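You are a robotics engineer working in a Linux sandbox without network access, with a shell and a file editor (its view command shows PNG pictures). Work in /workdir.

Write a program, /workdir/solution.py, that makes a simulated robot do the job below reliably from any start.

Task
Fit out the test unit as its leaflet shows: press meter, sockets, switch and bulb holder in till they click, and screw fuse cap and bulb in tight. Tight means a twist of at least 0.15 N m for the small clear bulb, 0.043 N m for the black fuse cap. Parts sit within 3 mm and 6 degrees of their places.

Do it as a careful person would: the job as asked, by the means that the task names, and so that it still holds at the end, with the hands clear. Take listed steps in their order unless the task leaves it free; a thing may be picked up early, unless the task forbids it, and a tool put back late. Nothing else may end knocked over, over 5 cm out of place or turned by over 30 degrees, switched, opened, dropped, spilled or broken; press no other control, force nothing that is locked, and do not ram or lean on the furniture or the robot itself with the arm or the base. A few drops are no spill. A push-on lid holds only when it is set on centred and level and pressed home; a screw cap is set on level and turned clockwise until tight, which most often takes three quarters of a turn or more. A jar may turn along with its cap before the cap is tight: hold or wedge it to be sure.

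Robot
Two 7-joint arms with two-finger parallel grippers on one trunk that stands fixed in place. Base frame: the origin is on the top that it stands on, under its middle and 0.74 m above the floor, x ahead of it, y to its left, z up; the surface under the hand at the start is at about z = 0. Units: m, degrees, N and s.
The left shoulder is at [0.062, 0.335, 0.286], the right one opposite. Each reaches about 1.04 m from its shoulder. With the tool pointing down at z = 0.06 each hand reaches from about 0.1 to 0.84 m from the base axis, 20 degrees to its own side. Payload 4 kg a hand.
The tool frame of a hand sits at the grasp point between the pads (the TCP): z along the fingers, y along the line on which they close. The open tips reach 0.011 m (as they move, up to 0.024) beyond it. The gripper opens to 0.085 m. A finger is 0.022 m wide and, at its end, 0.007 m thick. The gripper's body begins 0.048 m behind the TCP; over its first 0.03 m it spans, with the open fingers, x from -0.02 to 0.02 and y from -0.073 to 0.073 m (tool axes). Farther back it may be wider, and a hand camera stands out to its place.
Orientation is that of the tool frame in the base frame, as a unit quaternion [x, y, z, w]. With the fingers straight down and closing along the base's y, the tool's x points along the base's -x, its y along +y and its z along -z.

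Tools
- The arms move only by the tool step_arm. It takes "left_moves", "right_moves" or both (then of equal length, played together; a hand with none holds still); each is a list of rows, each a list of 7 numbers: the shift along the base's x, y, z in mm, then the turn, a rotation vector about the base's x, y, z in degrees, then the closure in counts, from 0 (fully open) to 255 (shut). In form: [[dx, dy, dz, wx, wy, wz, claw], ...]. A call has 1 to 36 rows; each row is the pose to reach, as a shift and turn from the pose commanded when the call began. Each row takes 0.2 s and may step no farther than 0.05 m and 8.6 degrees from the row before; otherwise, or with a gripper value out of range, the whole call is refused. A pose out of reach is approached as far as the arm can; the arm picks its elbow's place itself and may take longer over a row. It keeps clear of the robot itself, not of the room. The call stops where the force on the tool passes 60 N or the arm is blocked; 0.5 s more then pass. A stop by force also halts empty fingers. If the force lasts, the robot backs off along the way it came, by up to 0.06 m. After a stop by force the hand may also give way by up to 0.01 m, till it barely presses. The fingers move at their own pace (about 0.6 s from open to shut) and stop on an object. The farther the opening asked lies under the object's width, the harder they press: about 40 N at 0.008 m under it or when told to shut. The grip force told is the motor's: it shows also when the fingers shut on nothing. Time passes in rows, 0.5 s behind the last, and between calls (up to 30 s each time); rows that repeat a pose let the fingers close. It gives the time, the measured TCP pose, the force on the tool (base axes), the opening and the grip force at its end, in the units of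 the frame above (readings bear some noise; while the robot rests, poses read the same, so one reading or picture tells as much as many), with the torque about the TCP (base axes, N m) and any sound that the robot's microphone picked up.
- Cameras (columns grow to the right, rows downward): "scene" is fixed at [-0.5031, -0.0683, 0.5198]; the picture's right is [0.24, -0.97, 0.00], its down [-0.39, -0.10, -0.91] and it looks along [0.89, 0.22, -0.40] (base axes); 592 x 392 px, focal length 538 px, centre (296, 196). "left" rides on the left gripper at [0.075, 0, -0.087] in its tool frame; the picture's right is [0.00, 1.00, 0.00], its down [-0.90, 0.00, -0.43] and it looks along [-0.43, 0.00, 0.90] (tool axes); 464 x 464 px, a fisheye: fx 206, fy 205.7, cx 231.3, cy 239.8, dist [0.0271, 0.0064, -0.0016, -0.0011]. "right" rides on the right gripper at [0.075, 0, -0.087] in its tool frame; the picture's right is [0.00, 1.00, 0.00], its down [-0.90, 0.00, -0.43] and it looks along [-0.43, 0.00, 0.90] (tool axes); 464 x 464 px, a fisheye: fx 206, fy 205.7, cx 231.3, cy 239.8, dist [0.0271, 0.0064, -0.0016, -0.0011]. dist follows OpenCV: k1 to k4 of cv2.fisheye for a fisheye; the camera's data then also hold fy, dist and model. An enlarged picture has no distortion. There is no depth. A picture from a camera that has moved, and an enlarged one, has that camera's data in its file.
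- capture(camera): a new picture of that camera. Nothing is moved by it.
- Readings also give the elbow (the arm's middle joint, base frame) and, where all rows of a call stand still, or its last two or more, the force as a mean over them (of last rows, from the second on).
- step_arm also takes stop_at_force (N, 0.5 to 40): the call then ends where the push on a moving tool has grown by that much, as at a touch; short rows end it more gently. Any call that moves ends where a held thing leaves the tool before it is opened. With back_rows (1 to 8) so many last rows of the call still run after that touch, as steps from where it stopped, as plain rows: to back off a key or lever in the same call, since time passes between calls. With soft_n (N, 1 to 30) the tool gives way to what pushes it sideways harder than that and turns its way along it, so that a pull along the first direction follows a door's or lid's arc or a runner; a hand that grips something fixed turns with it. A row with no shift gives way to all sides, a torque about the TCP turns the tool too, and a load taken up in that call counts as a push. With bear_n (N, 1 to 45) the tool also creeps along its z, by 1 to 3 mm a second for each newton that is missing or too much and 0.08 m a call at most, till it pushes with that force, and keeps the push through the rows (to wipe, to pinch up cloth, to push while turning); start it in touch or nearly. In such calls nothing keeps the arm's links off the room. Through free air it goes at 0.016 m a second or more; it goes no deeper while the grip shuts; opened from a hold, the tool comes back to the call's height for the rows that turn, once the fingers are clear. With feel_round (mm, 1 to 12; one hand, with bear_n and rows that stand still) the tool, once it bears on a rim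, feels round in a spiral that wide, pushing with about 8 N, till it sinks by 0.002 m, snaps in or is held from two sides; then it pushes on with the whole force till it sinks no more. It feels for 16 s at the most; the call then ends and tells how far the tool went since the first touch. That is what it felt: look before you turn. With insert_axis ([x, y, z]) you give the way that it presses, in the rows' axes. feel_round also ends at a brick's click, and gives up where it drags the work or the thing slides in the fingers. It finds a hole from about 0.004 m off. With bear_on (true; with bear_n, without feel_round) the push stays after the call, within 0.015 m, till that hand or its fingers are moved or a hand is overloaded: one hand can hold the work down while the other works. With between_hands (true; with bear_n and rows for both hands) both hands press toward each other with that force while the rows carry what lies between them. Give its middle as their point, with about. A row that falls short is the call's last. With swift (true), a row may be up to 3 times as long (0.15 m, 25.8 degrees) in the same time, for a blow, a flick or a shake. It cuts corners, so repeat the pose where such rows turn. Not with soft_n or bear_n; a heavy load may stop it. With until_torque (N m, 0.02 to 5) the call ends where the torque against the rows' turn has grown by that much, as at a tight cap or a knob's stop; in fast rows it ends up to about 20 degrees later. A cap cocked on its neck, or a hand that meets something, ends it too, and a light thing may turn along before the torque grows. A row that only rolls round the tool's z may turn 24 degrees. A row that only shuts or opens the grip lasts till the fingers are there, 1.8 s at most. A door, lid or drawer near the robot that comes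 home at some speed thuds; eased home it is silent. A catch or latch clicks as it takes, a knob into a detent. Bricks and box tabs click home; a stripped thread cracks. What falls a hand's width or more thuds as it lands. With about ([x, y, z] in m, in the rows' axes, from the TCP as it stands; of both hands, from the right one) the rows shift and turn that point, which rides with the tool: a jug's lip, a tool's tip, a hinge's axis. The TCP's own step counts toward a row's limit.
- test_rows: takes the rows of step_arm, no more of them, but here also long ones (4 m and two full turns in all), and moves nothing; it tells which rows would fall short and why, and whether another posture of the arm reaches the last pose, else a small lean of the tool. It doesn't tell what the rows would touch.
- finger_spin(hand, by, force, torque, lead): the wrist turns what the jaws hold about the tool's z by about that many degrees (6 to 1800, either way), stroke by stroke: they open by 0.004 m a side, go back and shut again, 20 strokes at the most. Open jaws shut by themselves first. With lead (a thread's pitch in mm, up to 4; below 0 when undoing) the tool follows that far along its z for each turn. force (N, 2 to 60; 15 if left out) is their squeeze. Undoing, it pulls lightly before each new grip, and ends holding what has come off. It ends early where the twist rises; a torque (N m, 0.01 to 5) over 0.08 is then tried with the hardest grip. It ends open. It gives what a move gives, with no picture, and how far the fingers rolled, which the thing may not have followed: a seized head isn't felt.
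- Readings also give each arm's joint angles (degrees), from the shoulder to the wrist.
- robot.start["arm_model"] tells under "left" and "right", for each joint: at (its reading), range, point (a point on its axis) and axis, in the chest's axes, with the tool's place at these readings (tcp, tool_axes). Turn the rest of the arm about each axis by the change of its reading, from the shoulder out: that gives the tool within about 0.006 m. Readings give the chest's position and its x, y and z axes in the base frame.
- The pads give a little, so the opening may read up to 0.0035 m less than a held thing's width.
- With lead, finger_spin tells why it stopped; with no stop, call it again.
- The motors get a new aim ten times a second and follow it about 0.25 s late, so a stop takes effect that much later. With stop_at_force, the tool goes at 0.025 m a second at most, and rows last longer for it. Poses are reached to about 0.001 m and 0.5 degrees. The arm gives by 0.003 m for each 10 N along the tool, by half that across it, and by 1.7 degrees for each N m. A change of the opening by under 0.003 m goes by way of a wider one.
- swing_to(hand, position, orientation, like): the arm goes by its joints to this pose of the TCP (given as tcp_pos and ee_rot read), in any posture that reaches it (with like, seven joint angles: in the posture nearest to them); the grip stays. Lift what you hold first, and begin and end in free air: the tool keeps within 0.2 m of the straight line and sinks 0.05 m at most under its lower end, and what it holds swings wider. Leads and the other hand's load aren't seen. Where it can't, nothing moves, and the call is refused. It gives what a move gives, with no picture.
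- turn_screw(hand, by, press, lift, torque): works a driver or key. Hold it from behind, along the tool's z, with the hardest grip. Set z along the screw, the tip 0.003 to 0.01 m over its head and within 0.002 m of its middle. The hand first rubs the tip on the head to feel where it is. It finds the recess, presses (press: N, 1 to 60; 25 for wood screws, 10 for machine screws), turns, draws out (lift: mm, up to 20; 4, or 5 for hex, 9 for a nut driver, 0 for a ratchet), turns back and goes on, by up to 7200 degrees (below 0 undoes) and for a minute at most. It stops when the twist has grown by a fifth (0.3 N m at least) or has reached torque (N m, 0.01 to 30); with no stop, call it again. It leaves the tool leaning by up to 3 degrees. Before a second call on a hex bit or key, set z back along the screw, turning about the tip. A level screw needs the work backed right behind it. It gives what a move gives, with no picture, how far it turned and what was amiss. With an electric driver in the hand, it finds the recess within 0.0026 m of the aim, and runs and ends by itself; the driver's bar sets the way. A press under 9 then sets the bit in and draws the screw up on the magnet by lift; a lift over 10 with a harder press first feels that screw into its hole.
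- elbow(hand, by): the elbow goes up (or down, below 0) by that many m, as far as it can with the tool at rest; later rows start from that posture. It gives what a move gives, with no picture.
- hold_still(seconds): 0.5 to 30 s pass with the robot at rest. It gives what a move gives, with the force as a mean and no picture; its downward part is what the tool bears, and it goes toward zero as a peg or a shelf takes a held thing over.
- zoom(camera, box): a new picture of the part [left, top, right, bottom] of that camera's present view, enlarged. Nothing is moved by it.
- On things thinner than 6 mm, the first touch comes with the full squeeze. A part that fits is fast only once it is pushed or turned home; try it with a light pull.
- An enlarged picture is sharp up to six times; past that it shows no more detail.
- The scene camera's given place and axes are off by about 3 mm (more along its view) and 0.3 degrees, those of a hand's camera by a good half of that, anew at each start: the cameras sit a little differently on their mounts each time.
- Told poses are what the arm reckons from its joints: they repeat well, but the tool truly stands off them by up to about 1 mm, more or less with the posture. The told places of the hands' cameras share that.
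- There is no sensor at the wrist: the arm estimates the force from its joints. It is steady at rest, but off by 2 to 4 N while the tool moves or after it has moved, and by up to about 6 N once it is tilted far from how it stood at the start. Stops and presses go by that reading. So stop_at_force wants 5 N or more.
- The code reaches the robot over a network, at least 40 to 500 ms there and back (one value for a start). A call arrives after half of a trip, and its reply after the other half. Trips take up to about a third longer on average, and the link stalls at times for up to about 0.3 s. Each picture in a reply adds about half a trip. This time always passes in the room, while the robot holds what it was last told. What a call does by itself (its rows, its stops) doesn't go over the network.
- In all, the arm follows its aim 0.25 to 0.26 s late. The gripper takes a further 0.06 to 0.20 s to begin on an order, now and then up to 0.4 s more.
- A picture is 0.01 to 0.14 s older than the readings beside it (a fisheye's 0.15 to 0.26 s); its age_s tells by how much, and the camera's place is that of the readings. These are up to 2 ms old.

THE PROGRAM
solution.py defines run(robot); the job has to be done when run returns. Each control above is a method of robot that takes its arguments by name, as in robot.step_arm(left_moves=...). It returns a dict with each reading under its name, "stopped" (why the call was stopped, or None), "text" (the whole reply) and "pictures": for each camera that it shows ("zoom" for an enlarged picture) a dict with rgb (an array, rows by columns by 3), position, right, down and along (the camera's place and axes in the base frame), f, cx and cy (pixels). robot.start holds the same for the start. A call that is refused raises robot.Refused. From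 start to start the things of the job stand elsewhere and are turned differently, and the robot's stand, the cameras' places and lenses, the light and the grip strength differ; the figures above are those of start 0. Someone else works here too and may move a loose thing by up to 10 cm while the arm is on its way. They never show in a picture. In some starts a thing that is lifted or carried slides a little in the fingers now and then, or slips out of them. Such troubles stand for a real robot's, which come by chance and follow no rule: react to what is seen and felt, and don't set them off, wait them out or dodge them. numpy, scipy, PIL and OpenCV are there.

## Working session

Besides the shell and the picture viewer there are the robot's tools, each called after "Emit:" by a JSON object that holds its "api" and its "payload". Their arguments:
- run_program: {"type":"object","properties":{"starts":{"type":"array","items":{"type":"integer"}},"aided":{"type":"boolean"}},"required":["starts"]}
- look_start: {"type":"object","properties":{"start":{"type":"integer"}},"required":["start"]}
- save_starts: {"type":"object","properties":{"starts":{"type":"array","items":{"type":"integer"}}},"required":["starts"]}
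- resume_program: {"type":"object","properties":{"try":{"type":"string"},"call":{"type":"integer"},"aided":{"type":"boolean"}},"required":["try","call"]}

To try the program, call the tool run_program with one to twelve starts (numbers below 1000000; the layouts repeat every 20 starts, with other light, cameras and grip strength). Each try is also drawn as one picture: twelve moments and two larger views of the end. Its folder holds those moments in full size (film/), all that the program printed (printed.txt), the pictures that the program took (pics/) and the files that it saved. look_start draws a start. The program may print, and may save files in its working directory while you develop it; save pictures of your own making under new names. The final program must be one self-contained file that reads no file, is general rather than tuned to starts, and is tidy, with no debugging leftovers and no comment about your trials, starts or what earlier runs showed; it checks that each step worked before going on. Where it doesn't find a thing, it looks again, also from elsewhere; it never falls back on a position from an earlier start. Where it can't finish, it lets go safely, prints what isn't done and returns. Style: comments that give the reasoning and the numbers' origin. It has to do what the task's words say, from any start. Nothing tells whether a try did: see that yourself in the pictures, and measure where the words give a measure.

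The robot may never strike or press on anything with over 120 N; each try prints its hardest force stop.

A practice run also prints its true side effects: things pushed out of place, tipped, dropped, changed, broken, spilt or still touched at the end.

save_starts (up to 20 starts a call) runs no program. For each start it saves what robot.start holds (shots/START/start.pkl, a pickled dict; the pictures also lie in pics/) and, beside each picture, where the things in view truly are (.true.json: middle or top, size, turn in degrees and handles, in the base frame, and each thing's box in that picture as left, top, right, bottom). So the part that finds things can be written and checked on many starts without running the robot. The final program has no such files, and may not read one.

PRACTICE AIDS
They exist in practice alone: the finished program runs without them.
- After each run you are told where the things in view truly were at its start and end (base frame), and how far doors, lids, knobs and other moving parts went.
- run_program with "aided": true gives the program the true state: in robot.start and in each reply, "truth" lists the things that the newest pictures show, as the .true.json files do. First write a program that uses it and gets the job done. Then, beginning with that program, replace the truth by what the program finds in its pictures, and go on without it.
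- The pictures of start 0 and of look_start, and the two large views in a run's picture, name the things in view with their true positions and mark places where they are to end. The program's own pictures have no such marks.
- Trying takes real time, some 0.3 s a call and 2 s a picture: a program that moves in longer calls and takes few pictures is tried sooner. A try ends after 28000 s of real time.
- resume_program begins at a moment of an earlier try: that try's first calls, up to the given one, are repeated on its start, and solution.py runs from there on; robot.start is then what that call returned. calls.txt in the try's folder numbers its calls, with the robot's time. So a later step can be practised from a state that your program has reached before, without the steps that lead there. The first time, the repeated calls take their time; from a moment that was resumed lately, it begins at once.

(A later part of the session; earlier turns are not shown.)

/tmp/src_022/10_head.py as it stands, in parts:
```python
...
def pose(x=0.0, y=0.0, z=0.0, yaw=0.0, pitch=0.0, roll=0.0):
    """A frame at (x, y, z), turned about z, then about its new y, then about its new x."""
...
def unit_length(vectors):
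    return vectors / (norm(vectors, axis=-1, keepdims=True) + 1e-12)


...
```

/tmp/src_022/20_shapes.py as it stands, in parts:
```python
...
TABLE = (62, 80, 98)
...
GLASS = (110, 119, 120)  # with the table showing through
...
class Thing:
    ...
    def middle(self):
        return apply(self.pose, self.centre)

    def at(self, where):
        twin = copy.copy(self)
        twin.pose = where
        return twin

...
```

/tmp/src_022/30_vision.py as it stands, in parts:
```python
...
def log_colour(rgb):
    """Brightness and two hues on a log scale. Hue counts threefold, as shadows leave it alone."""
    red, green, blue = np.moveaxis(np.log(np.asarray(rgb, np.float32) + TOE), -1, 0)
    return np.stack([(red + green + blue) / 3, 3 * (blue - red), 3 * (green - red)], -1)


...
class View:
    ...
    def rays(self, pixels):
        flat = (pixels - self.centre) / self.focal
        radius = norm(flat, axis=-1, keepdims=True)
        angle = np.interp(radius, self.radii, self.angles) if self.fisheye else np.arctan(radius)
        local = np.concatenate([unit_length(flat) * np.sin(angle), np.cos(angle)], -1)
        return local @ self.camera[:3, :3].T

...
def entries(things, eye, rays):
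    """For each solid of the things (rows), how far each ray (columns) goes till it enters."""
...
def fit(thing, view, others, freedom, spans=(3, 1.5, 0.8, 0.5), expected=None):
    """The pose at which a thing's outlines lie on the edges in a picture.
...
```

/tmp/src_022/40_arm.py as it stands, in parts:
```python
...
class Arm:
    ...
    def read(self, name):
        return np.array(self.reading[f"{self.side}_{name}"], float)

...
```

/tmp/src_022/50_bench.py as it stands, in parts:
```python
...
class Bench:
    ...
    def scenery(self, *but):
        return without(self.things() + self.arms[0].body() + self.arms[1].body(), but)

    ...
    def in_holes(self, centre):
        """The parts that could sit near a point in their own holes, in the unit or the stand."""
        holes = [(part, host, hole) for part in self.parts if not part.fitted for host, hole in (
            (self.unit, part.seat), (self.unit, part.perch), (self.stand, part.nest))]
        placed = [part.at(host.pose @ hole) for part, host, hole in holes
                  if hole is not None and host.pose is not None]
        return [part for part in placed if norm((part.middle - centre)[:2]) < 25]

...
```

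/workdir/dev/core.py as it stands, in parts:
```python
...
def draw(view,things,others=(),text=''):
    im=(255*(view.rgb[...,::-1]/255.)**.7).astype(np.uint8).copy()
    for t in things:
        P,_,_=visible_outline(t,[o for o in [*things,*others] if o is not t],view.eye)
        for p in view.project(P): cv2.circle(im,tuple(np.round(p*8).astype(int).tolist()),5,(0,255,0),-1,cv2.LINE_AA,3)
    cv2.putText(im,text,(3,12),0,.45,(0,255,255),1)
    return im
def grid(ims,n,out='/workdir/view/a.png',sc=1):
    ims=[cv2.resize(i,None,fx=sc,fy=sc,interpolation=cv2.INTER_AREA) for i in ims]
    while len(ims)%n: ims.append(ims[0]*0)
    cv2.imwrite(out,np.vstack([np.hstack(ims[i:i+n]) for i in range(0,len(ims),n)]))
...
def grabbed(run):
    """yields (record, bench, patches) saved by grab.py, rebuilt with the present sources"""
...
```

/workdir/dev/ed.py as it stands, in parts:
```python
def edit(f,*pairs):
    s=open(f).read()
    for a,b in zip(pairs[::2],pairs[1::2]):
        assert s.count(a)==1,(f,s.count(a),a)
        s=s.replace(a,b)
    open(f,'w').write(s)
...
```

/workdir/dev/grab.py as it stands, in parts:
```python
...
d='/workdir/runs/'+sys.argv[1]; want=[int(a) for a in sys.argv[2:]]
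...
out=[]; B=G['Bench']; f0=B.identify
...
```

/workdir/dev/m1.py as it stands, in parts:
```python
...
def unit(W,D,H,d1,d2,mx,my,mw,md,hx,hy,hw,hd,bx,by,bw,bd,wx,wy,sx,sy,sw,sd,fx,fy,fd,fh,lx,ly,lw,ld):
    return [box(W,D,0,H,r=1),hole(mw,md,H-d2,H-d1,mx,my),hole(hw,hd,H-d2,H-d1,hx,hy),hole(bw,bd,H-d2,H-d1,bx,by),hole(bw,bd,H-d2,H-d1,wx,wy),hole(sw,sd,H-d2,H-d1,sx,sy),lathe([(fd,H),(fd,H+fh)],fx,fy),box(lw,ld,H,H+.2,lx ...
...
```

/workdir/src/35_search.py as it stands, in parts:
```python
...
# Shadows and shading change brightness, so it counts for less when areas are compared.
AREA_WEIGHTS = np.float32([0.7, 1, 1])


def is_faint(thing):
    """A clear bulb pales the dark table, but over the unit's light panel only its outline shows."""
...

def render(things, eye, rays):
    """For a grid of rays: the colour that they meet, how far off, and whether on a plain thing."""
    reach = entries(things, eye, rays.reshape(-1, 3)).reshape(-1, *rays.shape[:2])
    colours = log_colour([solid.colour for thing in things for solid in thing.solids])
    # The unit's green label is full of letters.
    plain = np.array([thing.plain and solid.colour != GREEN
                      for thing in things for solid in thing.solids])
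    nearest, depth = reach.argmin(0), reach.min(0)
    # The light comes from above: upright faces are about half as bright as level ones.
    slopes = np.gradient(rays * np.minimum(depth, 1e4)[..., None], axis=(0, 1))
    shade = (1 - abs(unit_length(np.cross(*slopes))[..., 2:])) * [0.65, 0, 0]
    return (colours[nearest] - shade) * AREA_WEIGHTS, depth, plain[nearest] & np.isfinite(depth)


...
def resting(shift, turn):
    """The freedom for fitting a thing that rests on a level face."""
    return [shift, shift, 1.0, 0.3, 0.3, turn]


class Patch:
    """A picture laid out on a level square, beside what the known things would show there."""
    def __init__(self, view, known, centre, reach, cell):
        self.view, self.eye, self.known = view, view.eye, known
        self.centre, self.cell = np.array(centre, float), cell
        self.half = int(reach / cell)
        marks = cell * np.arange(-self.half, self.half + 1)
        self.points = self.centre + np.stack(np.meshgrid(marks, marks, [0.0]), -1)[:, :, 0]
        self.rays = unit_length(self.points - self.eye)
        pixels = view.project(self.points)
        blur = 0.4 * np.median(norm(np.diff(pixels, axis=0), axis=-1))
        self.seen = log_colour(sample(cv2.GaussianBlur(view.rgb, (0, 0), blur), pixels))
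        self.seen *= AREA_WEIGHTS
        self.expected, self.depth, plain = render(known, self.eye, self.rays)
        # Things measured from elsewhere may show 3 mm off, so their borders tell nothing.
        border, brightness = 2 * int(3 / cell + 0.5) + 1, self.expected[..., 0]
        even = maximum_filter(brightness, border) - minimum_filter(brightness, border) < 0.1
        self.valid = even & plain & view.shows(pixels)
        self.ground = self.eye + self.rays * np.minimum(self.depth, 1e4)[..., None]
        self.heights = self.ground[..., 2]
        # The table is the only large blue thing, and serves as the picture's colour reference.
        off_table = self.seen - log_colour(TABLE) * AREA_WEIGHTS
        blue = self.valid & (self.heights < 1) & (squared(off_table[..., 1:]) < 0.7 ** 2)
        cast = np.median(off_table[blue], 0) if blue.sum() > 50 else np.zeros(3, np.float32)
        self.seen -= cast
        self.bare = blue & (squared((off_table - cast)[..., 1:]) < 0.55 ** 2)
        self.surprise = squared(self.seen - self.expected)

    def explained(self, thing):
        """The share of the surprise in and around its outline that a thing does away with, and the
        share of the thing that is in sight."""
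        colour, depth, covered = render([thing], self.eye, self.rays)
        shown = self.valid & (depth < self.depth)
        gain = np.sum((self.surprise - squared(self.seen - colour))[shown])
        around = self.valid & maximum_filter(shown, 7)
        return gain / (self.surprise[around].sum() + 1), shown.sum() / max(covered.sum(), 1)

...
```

```bash
cd /workdir/src; export OMP_NUM_THREADS=1 OPENBLAS_NUM_THREADS=1; python - <<'E'
exec(open('../dev/ed.py').read())
edit('35_search.py',
'''def render(things, eye, rays):
    """For a grid of rays: the colour that they meet, how far off, and whether on a plain thing."""
    reach = entries(things, eye, rays.reshape(-1, 3)).reshape(-1, *rays.shape[:2])
    colours = log_colour([solid.colour for thing in things for solid in thing.solids])
''','''def render(things, eye, rays, behind=TABLE_TONE):
    """For a grid of rays: the colour that they meet, how far off, and whether on a plain thing."""
    reach = entries(things, eye, rays.reshape(-1, 3)).reshape(-1, *rays.shape[:2])
    colours = np.array([solid.colour for thing in things for solid in thing.solids])
''',
'''    return (colours[nearest] - shade) * AREA_WEIGHTS, depth, plain[nearest] & np.isfinite(depth)
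''','''    through = CLEARNESS * np.all(colours == GLASS, axis=1)[nearest, None] * (behind - TABLE_TONE)
    tones = (log_colour(colours)[nearest] - shade) * AREA_WEIGHTS + through
    return tones, depth, plain[nearest] & np.isfinite(depth)
''',
'''AREA_WEIGHTS = np.float32([0.7, 1, 1])
''','''AREA_WEIGHTS = np.float32([0.7, 1, 1])
TABLE_TONE = log_colour(TABLE) * AREA_WEIGHTS
CLEARNESS = 0.5  # how far the tone of glass follows that of what is behind it
''',
'''self.seen - log_colour(TABLE) * AREA_WEIGHTS''','''self.seen - TABLE_TONE''',
'''render([thing], self.eye, self.rays)
        shown''','''render([thing], self.eye, self.rays, self.expected)
        shown''')
E
cat > /tmp/g6.py <<'E'
exec(open('/workdir/dev/core.py').read())
ims=[]
for run in sys.argv[1:]:
  for o,b,P in grabbed(run):
    tr=[d for d in o['truth'] if d['name']=='small clear bulb'][0]
    if tr['tilt']>20: continue
    bulb=b.parts[-1]; bulb.pose=None
    p=Patch(P[0].view,b.scenery(),P[0].centre,P[0].half*P[0].cell+.01,P[0].cell)
    t=bulb.at(b.stand.pose@bulb.nest); m=fit(t,p.view,p.known,resting(4,8)); out=[]
    for CLEARNESS in (0,.3,.4,.5,.6,.7): out.append(p.explained(t.at(m.where))[0])
    print(o['n'],'share %.2f'%m.share,'sight %.2f'%p.explained(t.at(m.where))[1],np.round(out,2),'off sight %.0f'%norm(np.cross(unit_length(p.centre-p.eye),t.middle-p.eye)))
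    ims.append(draw(p.view,[t.at(m.where)],p.known,str(o['n'])))
grid(ims,6,sc=.5)
E
python /tmp/g6.py 022_start163 022_start160
```

```text
248 share 0.27 sight 0.66 [0.68 0.71 0.65 0.57 0.46 0.32] off sight 1
250 share 0.45 sight 0.71 [0.81 0.88 0.83 0.75 0.64 0.49] off sight 2
254 share 0.51 sight 0.70 [0.68 0.74 0.69 0.61 0.49 0.33] off sight 1
277 share 0.67 sight 0.65 [0.11 0.76 0.77 0.69 0.5  0.22] off sight 1
280 share 0.65 sight 0.61 [ 0.07  0.8   0.77  0.6   0.29 -0.16] off sight 0
286 share 0.66 sight 0.73 [0.92 0.89 0.84 0.77 0.67 0.55] off sight 1
289 share 0.56 sight 0.38 [0.93 0.87 0.8  0.7  0.57 0.41] off sight 23
291 share 0.62 sight 0.60 [0.82 0.88 0.82 0.73 0.59 0.41] off sight 32
298 share 0.66 sight 0.61 [0.88 0.86 0.83 0.78 0.73 0.66] off sight 16
308 share 0.59 sight 0.33 [0.8  0.83 0.73 0.58 0.38 0.12] off sight 51
318 share 0.69 sight 0.34 [0.76 0.84 0.75 0.61 0.4  0.14] off sight 23
320 share 0.75 sight 0.68 [0.68 0.79 0.73 0.62 0.46 0.25] off sight 33
332 share 0.62 sight 0.66 [-0.13  0.77  0.75  0.58  0.24 -0.26] off sight 38
342 share 0.71 sight 0.74 [0.91 0.88 0.84 0.77 0.69 0.6 ] off sight 0
309 share 0.60 sight 0.59 [-0.03  0.82  0.79  0.6   0.25 -0.25] off sight 3
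341 share 0.62 sight 0.75 [0.85 0.85 0.81 0.76 0.69 0.61] off sight 17
343 share 0.67 sight 0.77 [0.81 0.84 0.79 0.71 0.6  0.47] off sight 30
348 share 0.64 sight 0.52 [-0.07  0.79  0.77  0.59  0.25 -0.24] off sight 14
358 share 0.69 sight 0.22 [0.83 0.83 0.73 0.58 0.38 0.13] off sight 17
359 share 0.70 sight 0.25 [0.8  0.84 0.75 0.6  0.41 0.16] off sight 13
362 share 0.73 sight 0.69 [0.94 0.91 0.86 0.78 0.68 0.55] off sight 2
367 share 0.68 sight 0.27 [0.82 0.83 0.73 0.57 0.37 0.12] off sight 1
371 share 0.73 sight 0.69 [0.94 0.91 0.86 0.78 0.67 0.55] off sight 1
```

View /workdir/view/a.png

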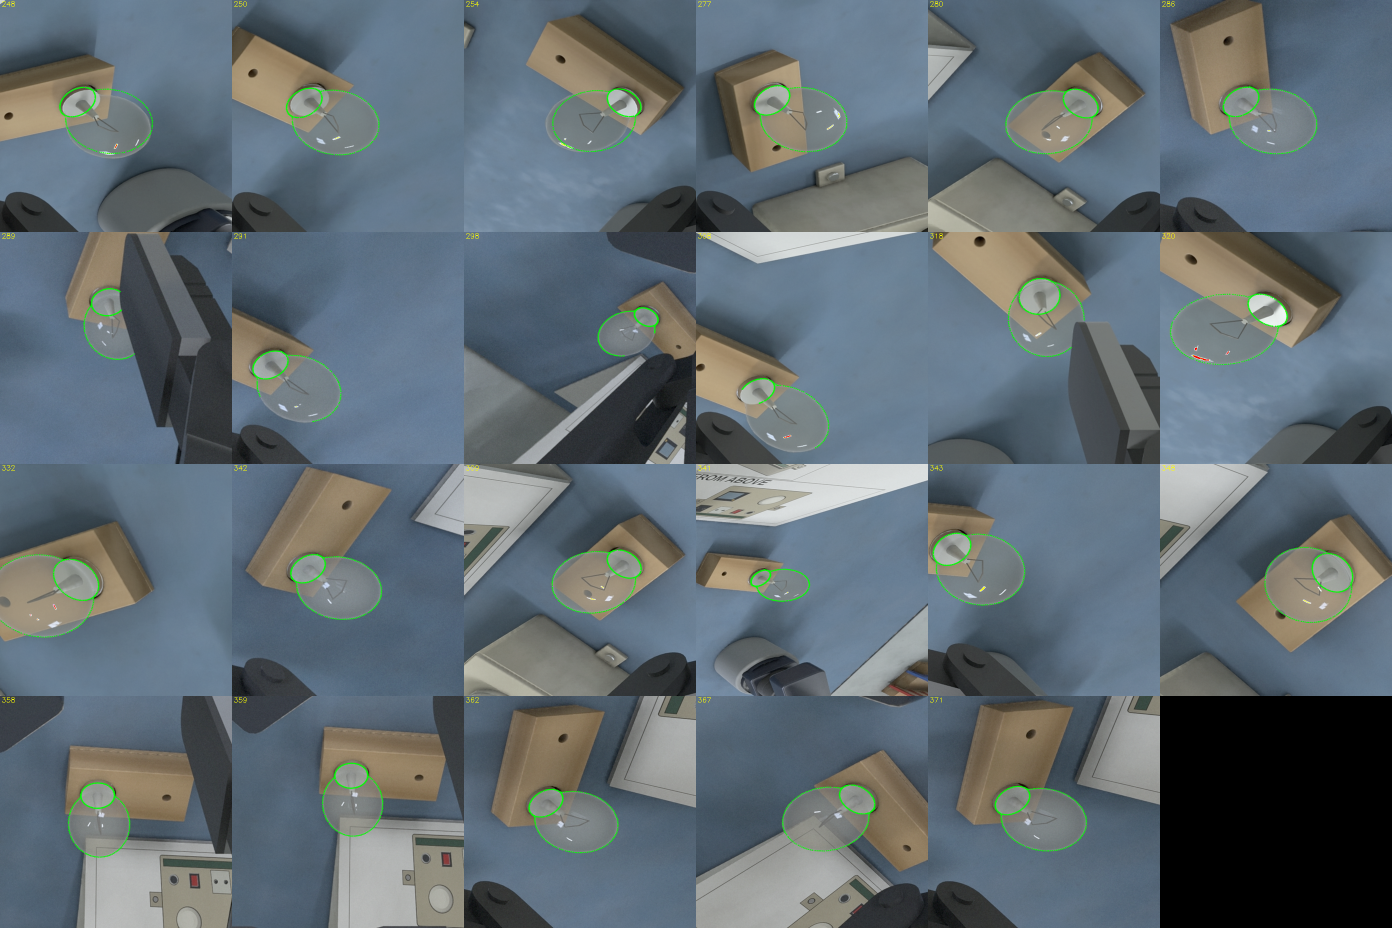

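```bash
cd /workdir && ls src dev && wc -l src/*.py && diff -r src /tmp/src_022
```

```text
dev:
build.sh
core.py
data.py
deaf.py
dims.py
drops.py
drops_bulb.py
dumpfits.py
e1.py
e2.py
e3.py
e4.py
e5.py
e6.py
e7.py
e8.py
e9.py
ed.py
fake.py
grab.py
hooks.py
lg.sh
lst.py
m1.py
m2.py
m3.py
m4.py
meas.py
meas2.py
mini.py
mont.py
ortho.py
pics.py
postures.py
rec.py
replay.py
slides.py
t_bring.py
t_check.py
t_fall.py
t_held.py
t_plan.py
t_rec.py
t_unit.py

src:
10_head.py
20_shapes.py
25_models.py
30_vision.py
35_search.py
40_arm.py
50_bench.py
60_plan.py
70_job.py
   99 src/10_head.py
  164 src/20_shapes.py
  153 src/25_models.py
  160 src/30_vision.py
  182 src/35_search.py
  208 src/40_arm.py
  408 src/50_bench.py
  220 src/60_plan.py
  272 src/70_job.py
 1866 total
diff -r src/35_search.py /tmp/src_022/35_search.py
5,6d4
< TABLE_TONE = log_colour(TABLE) * AREA_WEIGHTS
< CLEARNESS = 0.5  # how far the tone of glass follows that of what is behind it
14c12
< def render(things, eye, rays, behind=TABLE_TONE):
---
> def render(things, eye, rays):
17c15
<     colours = np.array([solid.colour for thing in things for solid in thing.solids])
---
>     colours = log_colour([solid.colour for thing in things for solid in thing.solids])
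25,27c23
<     through = CLEARNESS * np.all(colours == GLASS, axis=1)[nearest, None] * (behind - TABLE_TONE)
<     tones = (log_colour(colours)[nearest] - shade) * AREA_WEIGHTS + through
<     return tones, depth, plain[nearest] & np.isfinite(depth)
---
>     return (colours[nearest] - shade) * AREA_WEIGHTS, depth, plain[nearest] & np.isfinite(depth)
61c57
<         off_table = self.seen - TABLE_TONE
---
>         off_table = self.seen - log_colour(TABLE) * AREA_WEIGHTS
71c67
<         colour, depth, covered = render([thing], self.eye, self.rays, self.expected)
---
>         colour, depth, covered = render([thing], self.eye, self.rays)
```

```bash
cd /workdir && cat src/35_search.py
```

```text
# ------------------------------------------------------------------------------------ recognition

# Shadows and shading change brightness, so it counts for less when areas are compared.
AREA_WEIGHTS = np.float32([0.7, 1, 1])
TABLE_TONE = log_colour(TABLE) * AREA_WEIGHTS
CLEARNESS = 0.5  # how far the tone of glass follows that of what is behind it


def is_faint(thing):
    """A clear bulb pales the dark table, but over the unit's light panel only its outline shows."""
    return thing.solids[0].colour == GLASS and thing.middle[2] > PANEL


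def render(things, eye, rays, behind=TABLE_TONE):
    """For a grid of rays: the colour that they meet, how far off, and whether on a plain thing."""
    reach = entries(things, eye, rays.reshape(-1, 3)).reshape(-1, *rays.shape[:2])
    colours = np.array([solid.colour for thing in things for solid in thing.solids])
    # The unit's green label is full of letters.
    plain = np.array([thing.plain and solid.colour != GREEN
                      for thing in things for solid in thing.solids])
    nearest, depth = reach.argmin(0), reach.min(0)
    # The light comes from above: upright faces are about half as bright as level ones.
    slopes = np.gradient(rays * np.minimum(depth, 1e4)[..., None], axis=(0, 1))
    shade = (1 - abs(unit_length(np.cross(*slopes))[..., 2:])) * [0.65, 0, 0]
    through = CLEARNESS * np.all(colours == GLASS, axis=1)[nearest, None] * (behind - TABLE_TONE)
    tones = (log_colour(colours)[nearest] - shade) * AREA_WEIGHTS + through
    return tones, depth, plain[nearest] & np.isfinite(depth)


def squared(colours):
    return np.sum(colours ** 2, -1)


def resting(shift, turn):
    """The freedom for fitting a thing that rests on a level face."""
    return [shift, shift, 1.0, 0.3, 0.3, turn]


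class Patch:
    """A picture laid out on a level square, beside what the known things would show there."""

    def __init__(self, view, known, centre, reach, cell):
        self.view, self.eye, self.known = view, view.eye, known
        self.centre, self.cell = np.array(centre, float), cell
        self.half = int(reach / cell)
        marks = cell * np.arange(-self.half, self.half + 1)
        self.points = self.centre + np.stack(np.meshgrid(marks, marks, [0.0]), -1)[:, :, 0]
        self.rays = unit_length(self.points - self.eye)
        pixels = view.project(self.points)
        blur = 0.4 * np.median(norm(np.diff(pixels, axis=0), axis=-1))
        self.seen = log_colour(sample(cv2.GaussianBlur(view.rgb, (0, 0), blur), pixels))
        self.seen *= AREA_WEIGHTS
        self.expected, self.depth, plain = render(known, self.eye, self.rays)
        # Things measured from elsewhere may show 3 mm off, so their borders tell nothing.
        border, brightness = 2 * int(3 / cell + 0.5) + 1, self.expected[..., 0]
        even = maximum_filter(brightness, border) - minimum_filter(brightness, border) < 0.1
        self.valid = even & plain & view.shows(pixels)
        self.ground = self.eye + self.rays * np.minimum(self.depth, 1e4)[..., None]
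        self.heights = self.ground[..., 2]
        # The table is the only large blue thing, and serves as the picture's colour reference.
        off_table = self.seen - TABLE_TONE
        blue = self.valid & (self.heights < 1) & (squared(off_table[..., 1:]) < 0.7 ** 2)
        cast = np.median(off_table[blue], 0) if blue.sum() > 50 else np.zeros(3, np.float32)
        self.seen -= cast
        self.bare = blue & (squared((off_table - cast)[..., 1:]) < 0.55 ** 2)
        self.surprise = squared(self.seen - self.expected)

    def explained(self, thing):
        """The share of the surprise in and around its outline that a thing does away with, and the
        share of the thing that is in sight."""
        colour, depth, covered = render([thing], self.eye, self.rays, self.expected)
        shown = self.valid & (depth < self.depth)
        gain = np.sum((self.surprise - squared(self.seen - colour))[shown])
        around = self.valid & maximum_filter(shown, 7)
        return gain / (self.surprise[around].sum() + 1), shown.sum() / max(covered.sum(), 1)

    @cached_property
    def globe(self):
        """Where the edges best fit the middle of a bulb's globe that rests on the panel."""
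        globe, rays = Thing("globe", BULB[:1]), self.rays[::8, ::8].reshape(-1, 3)
        middles = self.eye + rays * (PANEL + GLOBE / 2 - self.eye[2]) / rays[:, 2:]
        match = max((fit(globe.at(pose(*middle - globe.centre)), self.view, self.known,
                         [8, 8, 1, 0, 0, 0], (6, 3, 1.5, 0.5)) for middle in middles),
                    key=lambda each: each.found)
        return globe.at(match.where).middle

    def slide(self, thing):
        """Shift a twin of a thing on its level till it explains most. Gives that share and it."""
        if is_faint(thing) and tilt_of(thing.pose) > 10:
            way = (self.globe - apply(thing.pose, thing.solids[0].centre)) * [1, 1, 0]
            match = fit(thing.at(shifted(thing.pose, way)), self.view, self.known, resting(2, 8))
            return match.share, thing.at(match.where)
        sight = self.centre - self.eye
        start = self.eye + sight * (thing.middle[2] - self.eye[2]) / sight[2]
        thing = thing.at(shifted(thing.pose, start - thing.middle))
        way = apply(thing.pose, thing.corners) - self.eye
        cast = self.eye + way * ((self.centre[2] - self.eye[2]) / way[:, 2:]) - self.centre
        cells = (cast[:, 1::-1] / self.cell + self.half).astype(int)
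        low, high = np.clip([cells.min(0) - 5, cells.max(0) + 7], 0, 2 * self.half + 1)
        rays = self.rays[low[0]:high[0], low[1]:high[1]]
        colour, depth, covered = render([thing], self.eye, rays)
        if not covered.any():
            return 0.0, thing
        # The sums of explained(), multiplied out so that they become correlations.
        counts = self.valid & (self.heights < thing.middle[2] + thing.radius)
        rows, columns = margin = (high - low) // 3  # so much of the thing may lie off the patch

        def correlate(image, template):
            image = cv2.copyMakeBorder((image.T * counts.T).T.astype(np.float32),
                                       rows, rows, columns, columns, cv2.BORDER_CONSTANT)
            return cv2.matchTemplate(image, template.astype(np.float32), cv2.TM_CCORR)

        gain = (correlate(self.surprise - squared(self.seen), covered)
                + correlate(np.dstack([self.seen, counts]),
                            np.dstack([2 * colour, -squared(colour)]) * covered[..., None]))
        share = gain / (correlate(self.surprise, maximum_filter(covered, 7))
                        + 0.2 * covered.sum() + 1)
        best = np.unravel_index(share.argmax(), share.shape)
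        # What is nearer to the camera than the patch's level goes less far than its image.
        nearness = np.mean(depth[covered] * rays[covered, 2]) / sight[2]
        shift = (best - low - margin)[::-1] * self.cell * nearness
        return share[best], thing.at(shifted(thing.pose, [*shift, 0]))

    def likeliest(self, guesses, count=8):
        """The few of the guesses that explain most, each slid to where it does so."""
        slid = sorted(map(self.slide, guesses), key=lambda each: -each[0])
        return [thing for share, thing in slid[:count] if share > slid[0][0] - 0.15]

    def strange_spots(self, within):
        """The middle and radius of each area where table, stand or panel don't look as expected."""
        tops = log_colour([TABLE, WOOD, BEIGE]) * AREA_WEIGHTS
        level = squared(self.expected[..., None, :] - tops).min(-1) < 0.05 ** 2
        strange = (within & level & minimum_filter(self.valid, 3) & ~self.bare
                   & (self.surprise > 0.6 ** 2))
        count, labels = cv2.connectedComponents(maximum_filter(strange, 5).astype(np.uint8))
        for label in range(1, count):
            area = strange & (labels == label)
            if area.sum() * self.cell ** 2 > 80:  # a third of the fuse cap, the smallest part
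                # A part's middle is about 15 mm above what it is seen against.
                rays = self.rays[area]
                points = self.eye + rays * (self.depth[area] + 15 / rays[:, 2])[:, None]
                middle = (points.min(0) + points.max(0)) / 2
                yield middle, norm(points - middle, axis=1).max()


def judged(thing, patches):
    """A twin of the thing, fitted to some pictures of one spot, with its merit of up to 1.

    Areas tell the things apart; edges tell by small details which way up and round they lie.
    """
    merits = []
    for patch in patches:
        match = fit(thing, patch.view, patch.known, resting(4, 8))
        if is_faint(thing):  # of the outline's 300 points, a sixth are too faint to be found
            merit, in_sight = 1.2 * match.share, match.found / 300
        else:
            explained, in_sight = patch.explained(thing.at(match.where))
            merit = (explained + match.share) / 2
        merits.append(merit * min(1, 0.5 + in_sight))
        thing = thing.at(match.where if merits[-1] == max(merits) else thing.pose)
    thing.merit = np.mean(sorted(merits)[-2:])  # from some side it may be half hidden
    return thing


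def leaning(guesses, patches):
    """The guesses that best fit pictures from several sides, when shifted and tilted freely."""
    def placed(guess):
        # A picture only tells on which line of sight a thing lies. It is where the lines meet.
        middles = np.array([patch.slide(guess)[1].middle for patch in patches])
        sights = unit_length(middles - [patch.eye for patch in patches])
        across = 1.01 * np.eye(3) - sights[:, :, None] * sights[:, None, :]
        middle = np.linalg.solve(across.sum(0), np.einsum("pij,pj->i", across, middles))
        return guess.at(shifted(guess.pose, middle - guess.middle))

    things = [placed(guess) for guess in patches[0].likeliest(guesses, 80)]
    things.sort(key=lambda thing: -sum(patch.explained(thing)[0] for patch in patches))
    for thing in things[:8]:
        for patch in 3 * patches:
            thing.pose = fit(thing, patch.view, patch.known, [3, 3, 3, 12, 12, 12]).where
        yield judged(thing, patches)
```

```bash
cd /workdir && cat src/50_bench.py
```

```text
# -------------------------------------------------------------------------------------- the bench

FREE = 12.0  # the distance kept from everything at travelling speed
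LINK_SLACK = 25.0  # kept in addition by the links, whose place is only roughly known
OVERHEAD = 130.0  # a height of the TCP at which the fingers pass over any loose thing
RECOGNISED = 0.6  # the least merit with which a thing counts as found
CERTAIN = 0.7  # a merit that the wrong thing, or a wrong way of lying, hardly reaches
STILL_THERE = 0.45  # the least share of its outline that shows a thing; chance gives about 0.3


class Bench:
    """What is known of the things on the table, and how the arms look at them and pass them.

    One arm works at a time, while the other is parked.
    """

    def __init__(self, robot):
        self.arms = [Arm(robot, "right"), Arm(robot, "left")]
        self.table = Thing("table", [block(4000, 4000, (-40, 0), TABLE)], np.eye(4))
        self.bare = np.empty((0, 2))  # the corners of the area that was seen to be table
        self.viewpoints = []
        self.unit, self.stand = Thing("unit", UNIT), Thing("stand", STAND)
        self.leaflet = Thing("leaflet", LEAFLET, plain=False)
        self.wall = Thing("wall", [box((-900, 900), (0, 900), (0, 1200), PAPER)], plain=False)
        self.parts = parts_in_order()

    def loose(self):
        return [self.stand] + [part for part in self.parts if not part.fitted]

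    def missing(self):
        return [thing for thing in self.loose() if thing.pose is None]

    def things(self, *but):
        """The things in the room whose places are known."""
        things = self.unit, self.stand, *self.parts, self.leaflet, TRUNK, self.wall, self.table
        return [thing for thing in without(things, but) if thing.pose is not None]

    def scenery(self, *but):
        return without(self.things() + self.arms[0].body() + self.arms[1].body(), but)

    def count_as_fitted(self, part):
        """From now on the part is a piece of the unit, and helps to measure where that is."""
        self.unit.add([Solid(apply(part.seat, solid.corners), solid.colour, solid.rounding)
                       for solid in part.solids])
        part.pose, part.fitted = None, True

    def past_edge(self, points):
        """How far points lie outside the area that was seen to be table."""
        sides = ConvexHull(self.bare).equations
        return (points[..., :2] @ sides[:, :2].T + sides[:, 2]).max(-1)

    # .................................................................................... moving

    def clearance(self, arm, where, carried, things, passing=False):
        """The least distance that an arm keeps at a tool pose, up to FREE; -1 if out of reach."""
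        angles = arm.angles_for(where, passing)
        if angles is None:
            return -1.0
        least = FREE
        for thing in carried:
            least = thing.at(where @ thing.pose).gap(things, least)
        if least > 0:
            other = self.arms[arm is self.arms[0]]
            parked = other.links(other.parked)
            least = carried[0].at(where).gap(parked, least)
            tall = parked + [each for each in (self.leaflet, self.wall) if each.pose is not None]
            for link, more in zip(arm.links(angles), ([], [TRUNK], [TRUNK])):
                least = link.gap(tall + more, least + LINK_SLACK) - LINK_SLACK
        return least

    def route(self, arm, start, goal, carried, twist=0.0):
        """Tool poses, a row apart, on the shortest of a few ways that keeps clear; None if none.

        twist: the wrist's last joint at the start.
        """
        def state(where, near=0.0):
            # The wrist can't turn on past its limit, so yaw is counted from the arm's heading.
            turns = Rotation.from_matrix((where @ DOWNWARD)[:3, :3]).as_euler("ZYX", degrees=True)
            middle = heading_of(where[:3, 3] - arm.shoulder) + near
            return np.r_[where[:3, 3], middle + wrapped(turns[0] - middle), turns[1:]]

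        def raised(end, height):
            return np.r_[end[:2], max(end[2], height), end[3:]]

        def over_hub(end, height):
            aside = end[3] - heading_of(end[:3] - arm.shoulder)
            return np.r_[arm.hub[:2, 3], height, arm.ready[0] + aside, 0, 0]

        def rows(way):
            for one, two in zip(way, way[1:]):
                count = np.ceil(max(norm(two[:3] - one[:3]) / 30, abs(two - one)[3:].sum() / 7.5))
                for each in np.linspace(one, two, int(count) + 1)[1:]:
                    yield pose(*each) @ DOWNWARD

        begin, end, things = state(start, -twist), state(goal), self.things(*carried)
        # If it can, the hand stays above wherever a loose thing may have been moved to.
        ways = []
        for floor in (OVERHEAD, 0):
            ways += sorted(
                ([begin, raised(begin, up), *middle, raised(end, down), end]
                 for height in (OVERHEAD, 180, 220, 270, 330)
                 for middle in ([], [over_hub(begin, height), over_hub(end, height)])
                 for up, down in itertools.product({floor, height}, repeat=2)),
                key=lambda way: norm(np.diff(way, axis=0)[:, :3], axis=1).sum())
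        # A hand that is already nearer to something than it should be may at least move away.
        needed = min(FREE - 3, self.clearance(arm, start, carried, things, True) - 0.5)
        for way in {np.array(way).tobytes(): way for way in ways}.values():
            if all(self.clearance(arm, where, carried, things, True) >= min(needed + k, FREE - 3)
                   for k, where in enumerate(rows(way))):
                return list(rows(way))
        return None

    def travel(self, goal):
        arm = self.arm
        if abs(arm.angles[2]) > 75:  # so twisted, the arm is not where the routes expect it
            arm.rise()
            arm.swing(arm.ready)
        poses = self.route(arm, arm.aim, goal, arm.carried, arm.angles[6])
        if poses is None:
            raise Setback("there is no clear way for the hand")
        for done in range(0, len(poses), 12):
            if not arm.follow(poses[done:done + 12]):
                raise Setback(f"the hand was stopped on its way ({arm.reading['stopped']})")
            arm.raise_elbow()

    def withdraw(self):
        self.travel(self.arm.hub)

    def use(self, arm):
        if arm is not self.arm:
            self.withdraw()
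            self.arm.swing(self.arm.parked)
            self.arm = arm
            arm.swing(arm.ready)

    def go_and_look(self, targets, slants, distance):
        """Bring a camera to where it sees some points, from the first slant that allows it."""
        centre, options = targets.mean(0), []
        things = [thing for thing in self.things() if norm(thing.middle - centre) > 15]
        for (rank, slant), azimuth in itertools.product(enumerate(slants), range(0, 360, 20)):
            eye = apply(pose(*centre, azimuth, slant), distance * UP)
            reach = entries(things, eye, unit_length(targets - eye)).min(0)
            hidden = np.mean(reach < norm(targets - eye, axis=1) - 2)
            # Things show best against the table, and looking again helps only from elsewhere.
            cluttered = np.mean(eye[2] + reach * unit_length(targets - eye)[:, 2] > 1)
            stale = sum(norm(eye - used) < 150 and norm(centre - seen) < 30
                        for used, seen in self.viewpoints)
            cost = 20 * hidden + 3 * cluttered + 5 * stale + 4 * rank
            # Turned 60 degrees aside, the camera looks past its own fingers.
            for arm, aside in itertools.product(self.arms, (-60, 60)):
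                where = pose(*eye, azimuth + aside) @ DOWNWARD @ pose(*-arm.mount[:3, 3])
                angles = arm.angles_for(where)
                if angles is not None and abs(angles[6]) < 130:
                    way = norm(step_between(arm.pose, where)) / 300 if arm is self.arm else 4
                    options.append((cost + strain(angles) + way, arm, where, eye))
        for _, arm, where, eye in sorted(options, key=lambda option: option[0]):
            if (self.clearance(arm, where, [arm.hand], self.things()) >= FREE
                    and self.route(arm, arm.hub, where, [arm.hand])):
                self.viewpoints.append((eye, centre))
                self.use(arm)
                self.travel(where)
                return True
        return False

    # ................................................................................... looking

    def overview(self, view, level=0.0, cell=2.5):
        """A wide picture as a patch under the camera. It also shows how far the table goes."""
        patch = Patch(view, self.scenery(), [*view.eye[:2], level], 1.3 * view.eye[2], cell)
        # Only areas 40 mm wide count: the floor and the next bench have small blue things too.
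        seen = patch.ground[minimum_filter(patch.bare, int(40 / cell), mode="constant")]
        points = np.vstack([self.bare, seen[:, :2]])
        if len(points) > 100:
            self.bare = points[ConvexHull(points).vertices]
        return patch

    def close_up(self, centre, radius, *unknown):
        """An enlarged picture of a spot as a patch."""
        view, reach = self.arm.zoom(centre, radius + 20), radius + 30
        return Patch(view, self.scenery(*unknown), centre, reach, max(1.0, reach / 55))

    def refine(self, thing, around=None, radius=None, shift=3.0, turn=3.0):
        """Measure a thing anew from where the camera is. Tells whether it is still there."""
        view = self.arm.zoom(thing.middle if around is None else around, radius or thing.radius + 8)
        expected = thing.pose
        if tilt_of(expected) < 3:
            expected = pose(*expected[:3, 3], heading_of(expected[:3, 0]))
        if abs(thing.resting(expected)[2, 3] - expected[2, 3]) < 3:  # it is on the table
            expected = thing.resting(expected)
        match = fit(thing, view, self.scenery(thing), resting(shift, turn),
                    (1.3 * shift, shift, shift / 2, 0.8, 0.5), expected)
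        if match.share > STILL_THERE:
            thing.pose = match.where
        return match.share > STILL_THERE

    def find_unit(self):
        """Find the unit from above, and the leaflet behind it. The wall is behind the leaflet."""
        view = self.arm.capture()
        self.unit.pose = None
        patch = self.overview(view, PANEL, 4.0)
        guesses = [self.unit.at(pose(yaw=yaw)) for yaw in range(0, 360, 5)]
        self.unit.pose = patch.likeliest(guesses)[0].pose
        if not self.refine(self.unit, shift=8):
            self.unit.pose = None
            return False
        behind = self.unit.pose @ pose(y=150)
        patch = Patch(view, self.scenery(), behind[:3, 3], 380, 4.0)
        share, hem = max((patch.slide(Thing("hem", LEAFLET_HEM, behind @ pose(yaw=yaw)))
                          for yaw in range(-20, 21, 2)), key=lambda each: each[0])
        if share < 0.3:
            return False
        self.leaflet.pose = fit(hem, view, patch.known, [20, 20, 0, 0, 0, 3], (16, 10, 6, 4)).where
        rear = apply(inv(self.unit.pose) @ self.leaflet.pose, self.leaflet.corners)[:, 1].max()
        self.wall.pose = self.unit.pose @ pose(y=rear)
        return True

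    def guesses(self, things, fallen, patch):
        """The likeliest poses in which some things rest on something at the middle of a patch."""
        def level_under(point, ground):
            return round(100 - entries(ground, np.r_[point[:2], 100], -UP[None]).min())

        supports = self.things(*self.parts)
        # What shows against the table may stand on the panel, and the other way round.
        sight = unit_length(patch.centre - patch.eye)
        by_unit = norm(np.cross(sight, self.unit.middle - patch.eye)) < self.unit.radius + 50
        for level in {0, level_under(patch.centre, supports), PANEL * by_unit}:
            twins = [twin for thing in things
                     for twin in thing.lying(thing.fallen if fallen else [(0, 0)], level)]
            for guess in patch.likeliest(twins):
                ground = without(supports, [guess])
                if guess.gap(ground, 5) < 5 and level_under(guess.middle, ground) < level + 15:
                    yield guess

    def in_holes(self, centre):
        """The parts that could sit near a point in their own holes, in the unit or the stand."""
        holes = [(part, host, hole) for part in self.parts if not part.fitted for host, hole in (
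            (self.unit, part.seat), (self.unit, part.perch), (self.stand, part.nest))]
        placed = [part.at(host.pose @ hole) for part, host, hole in holes
                  if hole is not None and host.pose is not None]
        return [part for part in placed if norm((part.middle - centre)[:2]) < 25]

    def identify(self, patches, hunches=()):
        """Which loose things some pictures of one spot may show, and how they lie; best first."""
        def doubt(thing):
            # Of the many fallen poses one may match a little better by chance.
            return 0.03 * (tilt_of(thing.pose) > 10) + 0.1 * (thing.name in elsewhere) - thing.merit

        centre = patches[0].centre
        elsewhere = {thing.name: thing for thing in self.loose()
                     if thing.pose is not None and norm(thing.middle - centre) > 25}
        likely = [thing for thing in self.loose() if thing.name not in elsewhere]
        found = [judged(thing, patches) for thing in [*hunches, *self.in_holes(centre)]]
        for fallen, things in itertools.product((False, True), (likely, elsewhere.values())):
            if fallen and found and found[0].merit > 0.8:
                things = [thing for thing in things if thing.name == found[0].name]
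            found += [judged(guess, patches) for guess in self.guesses(things, fallen, patches[0])]
            found.sort(key=doubt)
        if len(patches) > 2 and found[0].merit < CERTAIN:
            # A part may also lean on something, or hang in a hole by a corner.
            for part in (thing for thing in likely if thing.fallen):
                attitudes = itertools.product(range(20, 180, 20), range(0, part.repeat, 30))
                found += leaning(part.lying(attitudes, centre[2] - 15), patches)
        return sorted(found, key=doubt)

    def believe(self, twin):
        """Take over the pose of a thing's twin, unless it is better known to be elsewhere."""
        thing = next(thing for thing in self.loose() if thing.name == twin.name)
        if twin.merit < RECOGNISED or self.past_edge(twin.middle) > 20 or (
                thing.pose is not None and twin.merit < thing.merit and not self.is_gone(thing)):
            return False
        thing.pose, thing.merit = twin.pose, twin.merit
        return True

    def is_gone(self, thing, view=None):
        """Whether a picture plainly shows that a thing is no longer where it was."""
        if not self.arm.wide_view().shows_point(thing.middle):
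            return False
        view = view or self.arm.zoom(thing.middle, thing.radius + 20)
        patch = Patch(view, self.scenery(thing), thing.middle, 2 * thing.radius, 1.5)
        explained, in_sight = patch.explained(thing)
        return (in_sight > 0.5 and explained < 0.1 and
                fit(thing, view, patch.known, resting(3, 3), (4, 3, 1.5, 0.5)).share < STILL_THERE)

    def scan(self):
        """Take a wide picture, forget what it shows to be gone, and identify what is new in it.

        Gives hunches: the best matches where something lies that was not recognised.
        """
        view, tried, hunches = self.arm.capture(), [], []
        for thing in self.loose():
            if thing.pose is not None and self.is_gone(thing, view) and self.is_gone(thing):
                thing.pose = None
        # Each thing that is recognised leaves the rest of the picture easier to tell apart.
        for _ in range(16):
            patch = self.overview(view)
            spots = [(centre, radius)
                     for centre, radius in patch.strange_spots(self.past_edge(patch.ground) < 10)
                     if radius < 130 and all(norm(centre - other) > 15 for other in tried)]
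            if not spots:
                break
            centre, radius = min(spots, key=lambda spot: norm(spot[0] - view.eye))
            # What stands out may be just a piece of a part.
            best = first(self.identify([self.close_up(centre, max(radius, 35))]))
            if not (best and self.believe(best)):
                tried.append(centre)
                if best and best.merit > RECOGNISED / 2 and self.past_edge(best.middle) < 20:
                    hunches.append(best)
        return hunches

    def examine(self, hunch, radius):
        """Look from close by at where a thing may be. Gives the best match for what is there.

        A slanted view also shows how a foot is turned under a wider top. A fallen part is looked
        at from several sides, since from one of them it may resemble another way of lying.
        """
        found, patches = [hunch], []
        for _ in range(3):
            self.go_and_look(apply(hunch.pose, hunch.corners), (50, 35, 15), 300)
            patches.insert(0, self.close_up(hunch.middle, radius, hunch))
            found = self.identify(patches, found[:4])
            enough = len(patches) > 1 or tilt_of(found[0].pose) + tilt_of(hunch.pose) < 10
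            if found[0].merit < RECOGNISED / 2 or found[0].merit > CERTAIN and enough:
                break
        return found[0]

    def search(self, hint=None):
        """Look over the table: from here or at a hinted point, then at what is unclear or hidden.

        This yields after each picture, so that the caller can stop when it has what it wants.
        """
        def look_at(points):
            return self.go_and_look(points, (20, 35, 5), 350)

        grid = itertools.product(range(-200, 841, 20), range(-800, 801, 20), [10.0])
        unseen = np.array([point for point in grid if norm(point) < 880])
        for thing in self.things(*self.parts):
            for solid in thing.solids:
                unseen = unseen[solid.distance(apply(inv(thing.pose), unseen)) > 5]
        if hint is not None:
            look_at(hint[None])
        hunches, examined = [], []
        for look in range(20):
            hunches = [hunch for hunch in hunches + self.scan()
                       if all(norm(hunch.middle - point) > 30 for point in examined)]
            view, scenery = self.arm.wide_view(), self.scenery()
            reach = norm(unseen - view.eye, axis=1)
            in_sight = entries(scenery, view.eye, unit_length(unseen - view.eye)).min(0) > reach
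            # Beyond 45 degrees from the vertical a small part is easily overlooked.
            unseen = unseen[~(in_sight & view.shows_point(unseen) & (reach < 1.4 * view.eye[2]))]
            yield
            while True:
                left = unseen[self.past_edge(unseen) < 20]
                if hunches and (look % 2 == 0 or not len(left)):
                    hunch = max(hunches, key=lambda each: each.merit)
                    examined.append(hunch.middle)
                    self.believe(self.examine(hunch, 40))
                    break
                if not len(left):
                    return
                # Parts are laid out around the unit, so hidden places near it count most.
                weights = np.exp(-norm(unseen - self.unit.middle, axis=1) / 150)
                best = left[((norm(left[:, None] - unseen, axis=2) < 110) @ weights).argmax()]
                close = norm(unseen - best, axis=1) < 70
                points, unseen = unseen[close], unseen[~close]
                if look_at(points):
                    break

    def get_ready(self):
        """Bring both arms into a known posture, calibrate their cameras and find everything."""
        for arm in self.arms:
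            arm.rise()
        right, left = self.arms
        left.calibrate()
        left.swing(left.parked)
        right.swing(right.ready)
        right.calibrate()
        for turn in (0, 20, -15, 35):
            if turn:
                right.swing(right.ready + [turn, 0, 0, 0, 0, 0, 0])
            if self.find_unit():
                break
        else:
            raise Setback("the test unit and its leaflet were not found")
        for _ in self.search():
            if not self.missing():
                return

    def confirm(self, part):
        """Make sure of a part. Tells whether it is about where it was thought to be."""
        before, best = part.middle, self.examine(part, part.radius)
        part.pose = None
        self.believe(best)
        return part.pose is not None and norm(part.middle - before) < 20

    def inspect(self, part, hint):
        """Find a part, make sure of it, and measure what stands near it from the same place."""
        for _ in itertools.chain([None], self.search(hint)):
            if any(part.pose is not None and self.confirm(part) for _ in range(2)):
                for thing in [self.unit, *self.loose()]:
                    if thing.pose is not None and part.gap([thing], 30) < 30:
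                        self.refine(thing)
                self.scan()
                if part.pose is not None:
                    return
        raise DeadEnd("it was not found")
```

```bash
cd /workdir/src && cat ../dev/ed.py && python - <<'E'
exec(open('../dev/ed.py').read())
edit('35_search.py','CLEARNESS = 0.5','CLEARNESS = 0.3',
'''    def explained(self, thing):
        """The share of the surprise''','''    def off_sight(self, point):
        """How far a point is from the line of sight through the patch's middle."""
        return norm(np.cross(unit_length(self.centre - self.eye), point - self.eye))

    def explained(self, thing):
        """The share of the surprise''')
edit('50_bench.py','''        sight = unit_length(patch.centre - patch.eye)
        by_unit = norm(np.cross(sight, self.unit.middle - patch.eye)) < self.unit.radius + 50
''','''        by_unit = patch.off_sight(self.unit.middle) < self.unit.radius + 50
''','''    def in_holes(self, centre):
        """The parts that could sit near a point in their own holes, in the unit or the stand."""''','''    def in_holes(self, patch):
        """The parts that a patch could show in their own holes, in the unit or the stand."""''',
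'if norm((part.middle - centre)[:2]) < 25]','if patch.off_sight(part.middle) < 40]',
'*self.in_holes(centre)]','*self.in_holes(patches[0])]')
E
grep -n "in_holes" *.py ../dev/*.py; cat /tmp/g5.py
```

```text
def edit(f,*pairs):
    s=open(f).read()
    for a,b in zip(pairs[::2],pairs[1::2]):
        assert s.count(a)==1,(f,s.count(a),a)
        s=s.replace(a,b)
    open(f,'w').write(s)
def between(f,a,b,new):
    s=open(f).read(); i=s.index(a); j=s.index(b,i) if b else len(s)
    open(f,'w').write(s[:i]+new+s[j:])
50_bench.py:234:    def in_holes(self, patch):
50_bench.py:252:        found = [judged(thing, patches) for thing in [*hunches, *self.in_holes(patches[0])]]
exec(open('/workdir/dev/core.py').read())
ims=[]
for run in sys.argv[1:]:
  for o,b,P in grabbed(run):
    tr=[d for d in o['truth'] if d['name']=='small clear bulb'][0]
    t=time.time(); F=b.identify(P)
    print(o['n'],'%.0fs'%(time.time()-t),[(f.name,round(float(f.merit),2),np.round(short(f.pose)).tolist(),(1000*np.array(tr['centre'])-f.middle).round().tolist(),np.round(P[0].explained(f),2).tolist()) for f in F[:2]])
    if F: ims.append(draw(P[0].view,[F[0]],P[0].known))
grid(ims,4,sc=.7)
```

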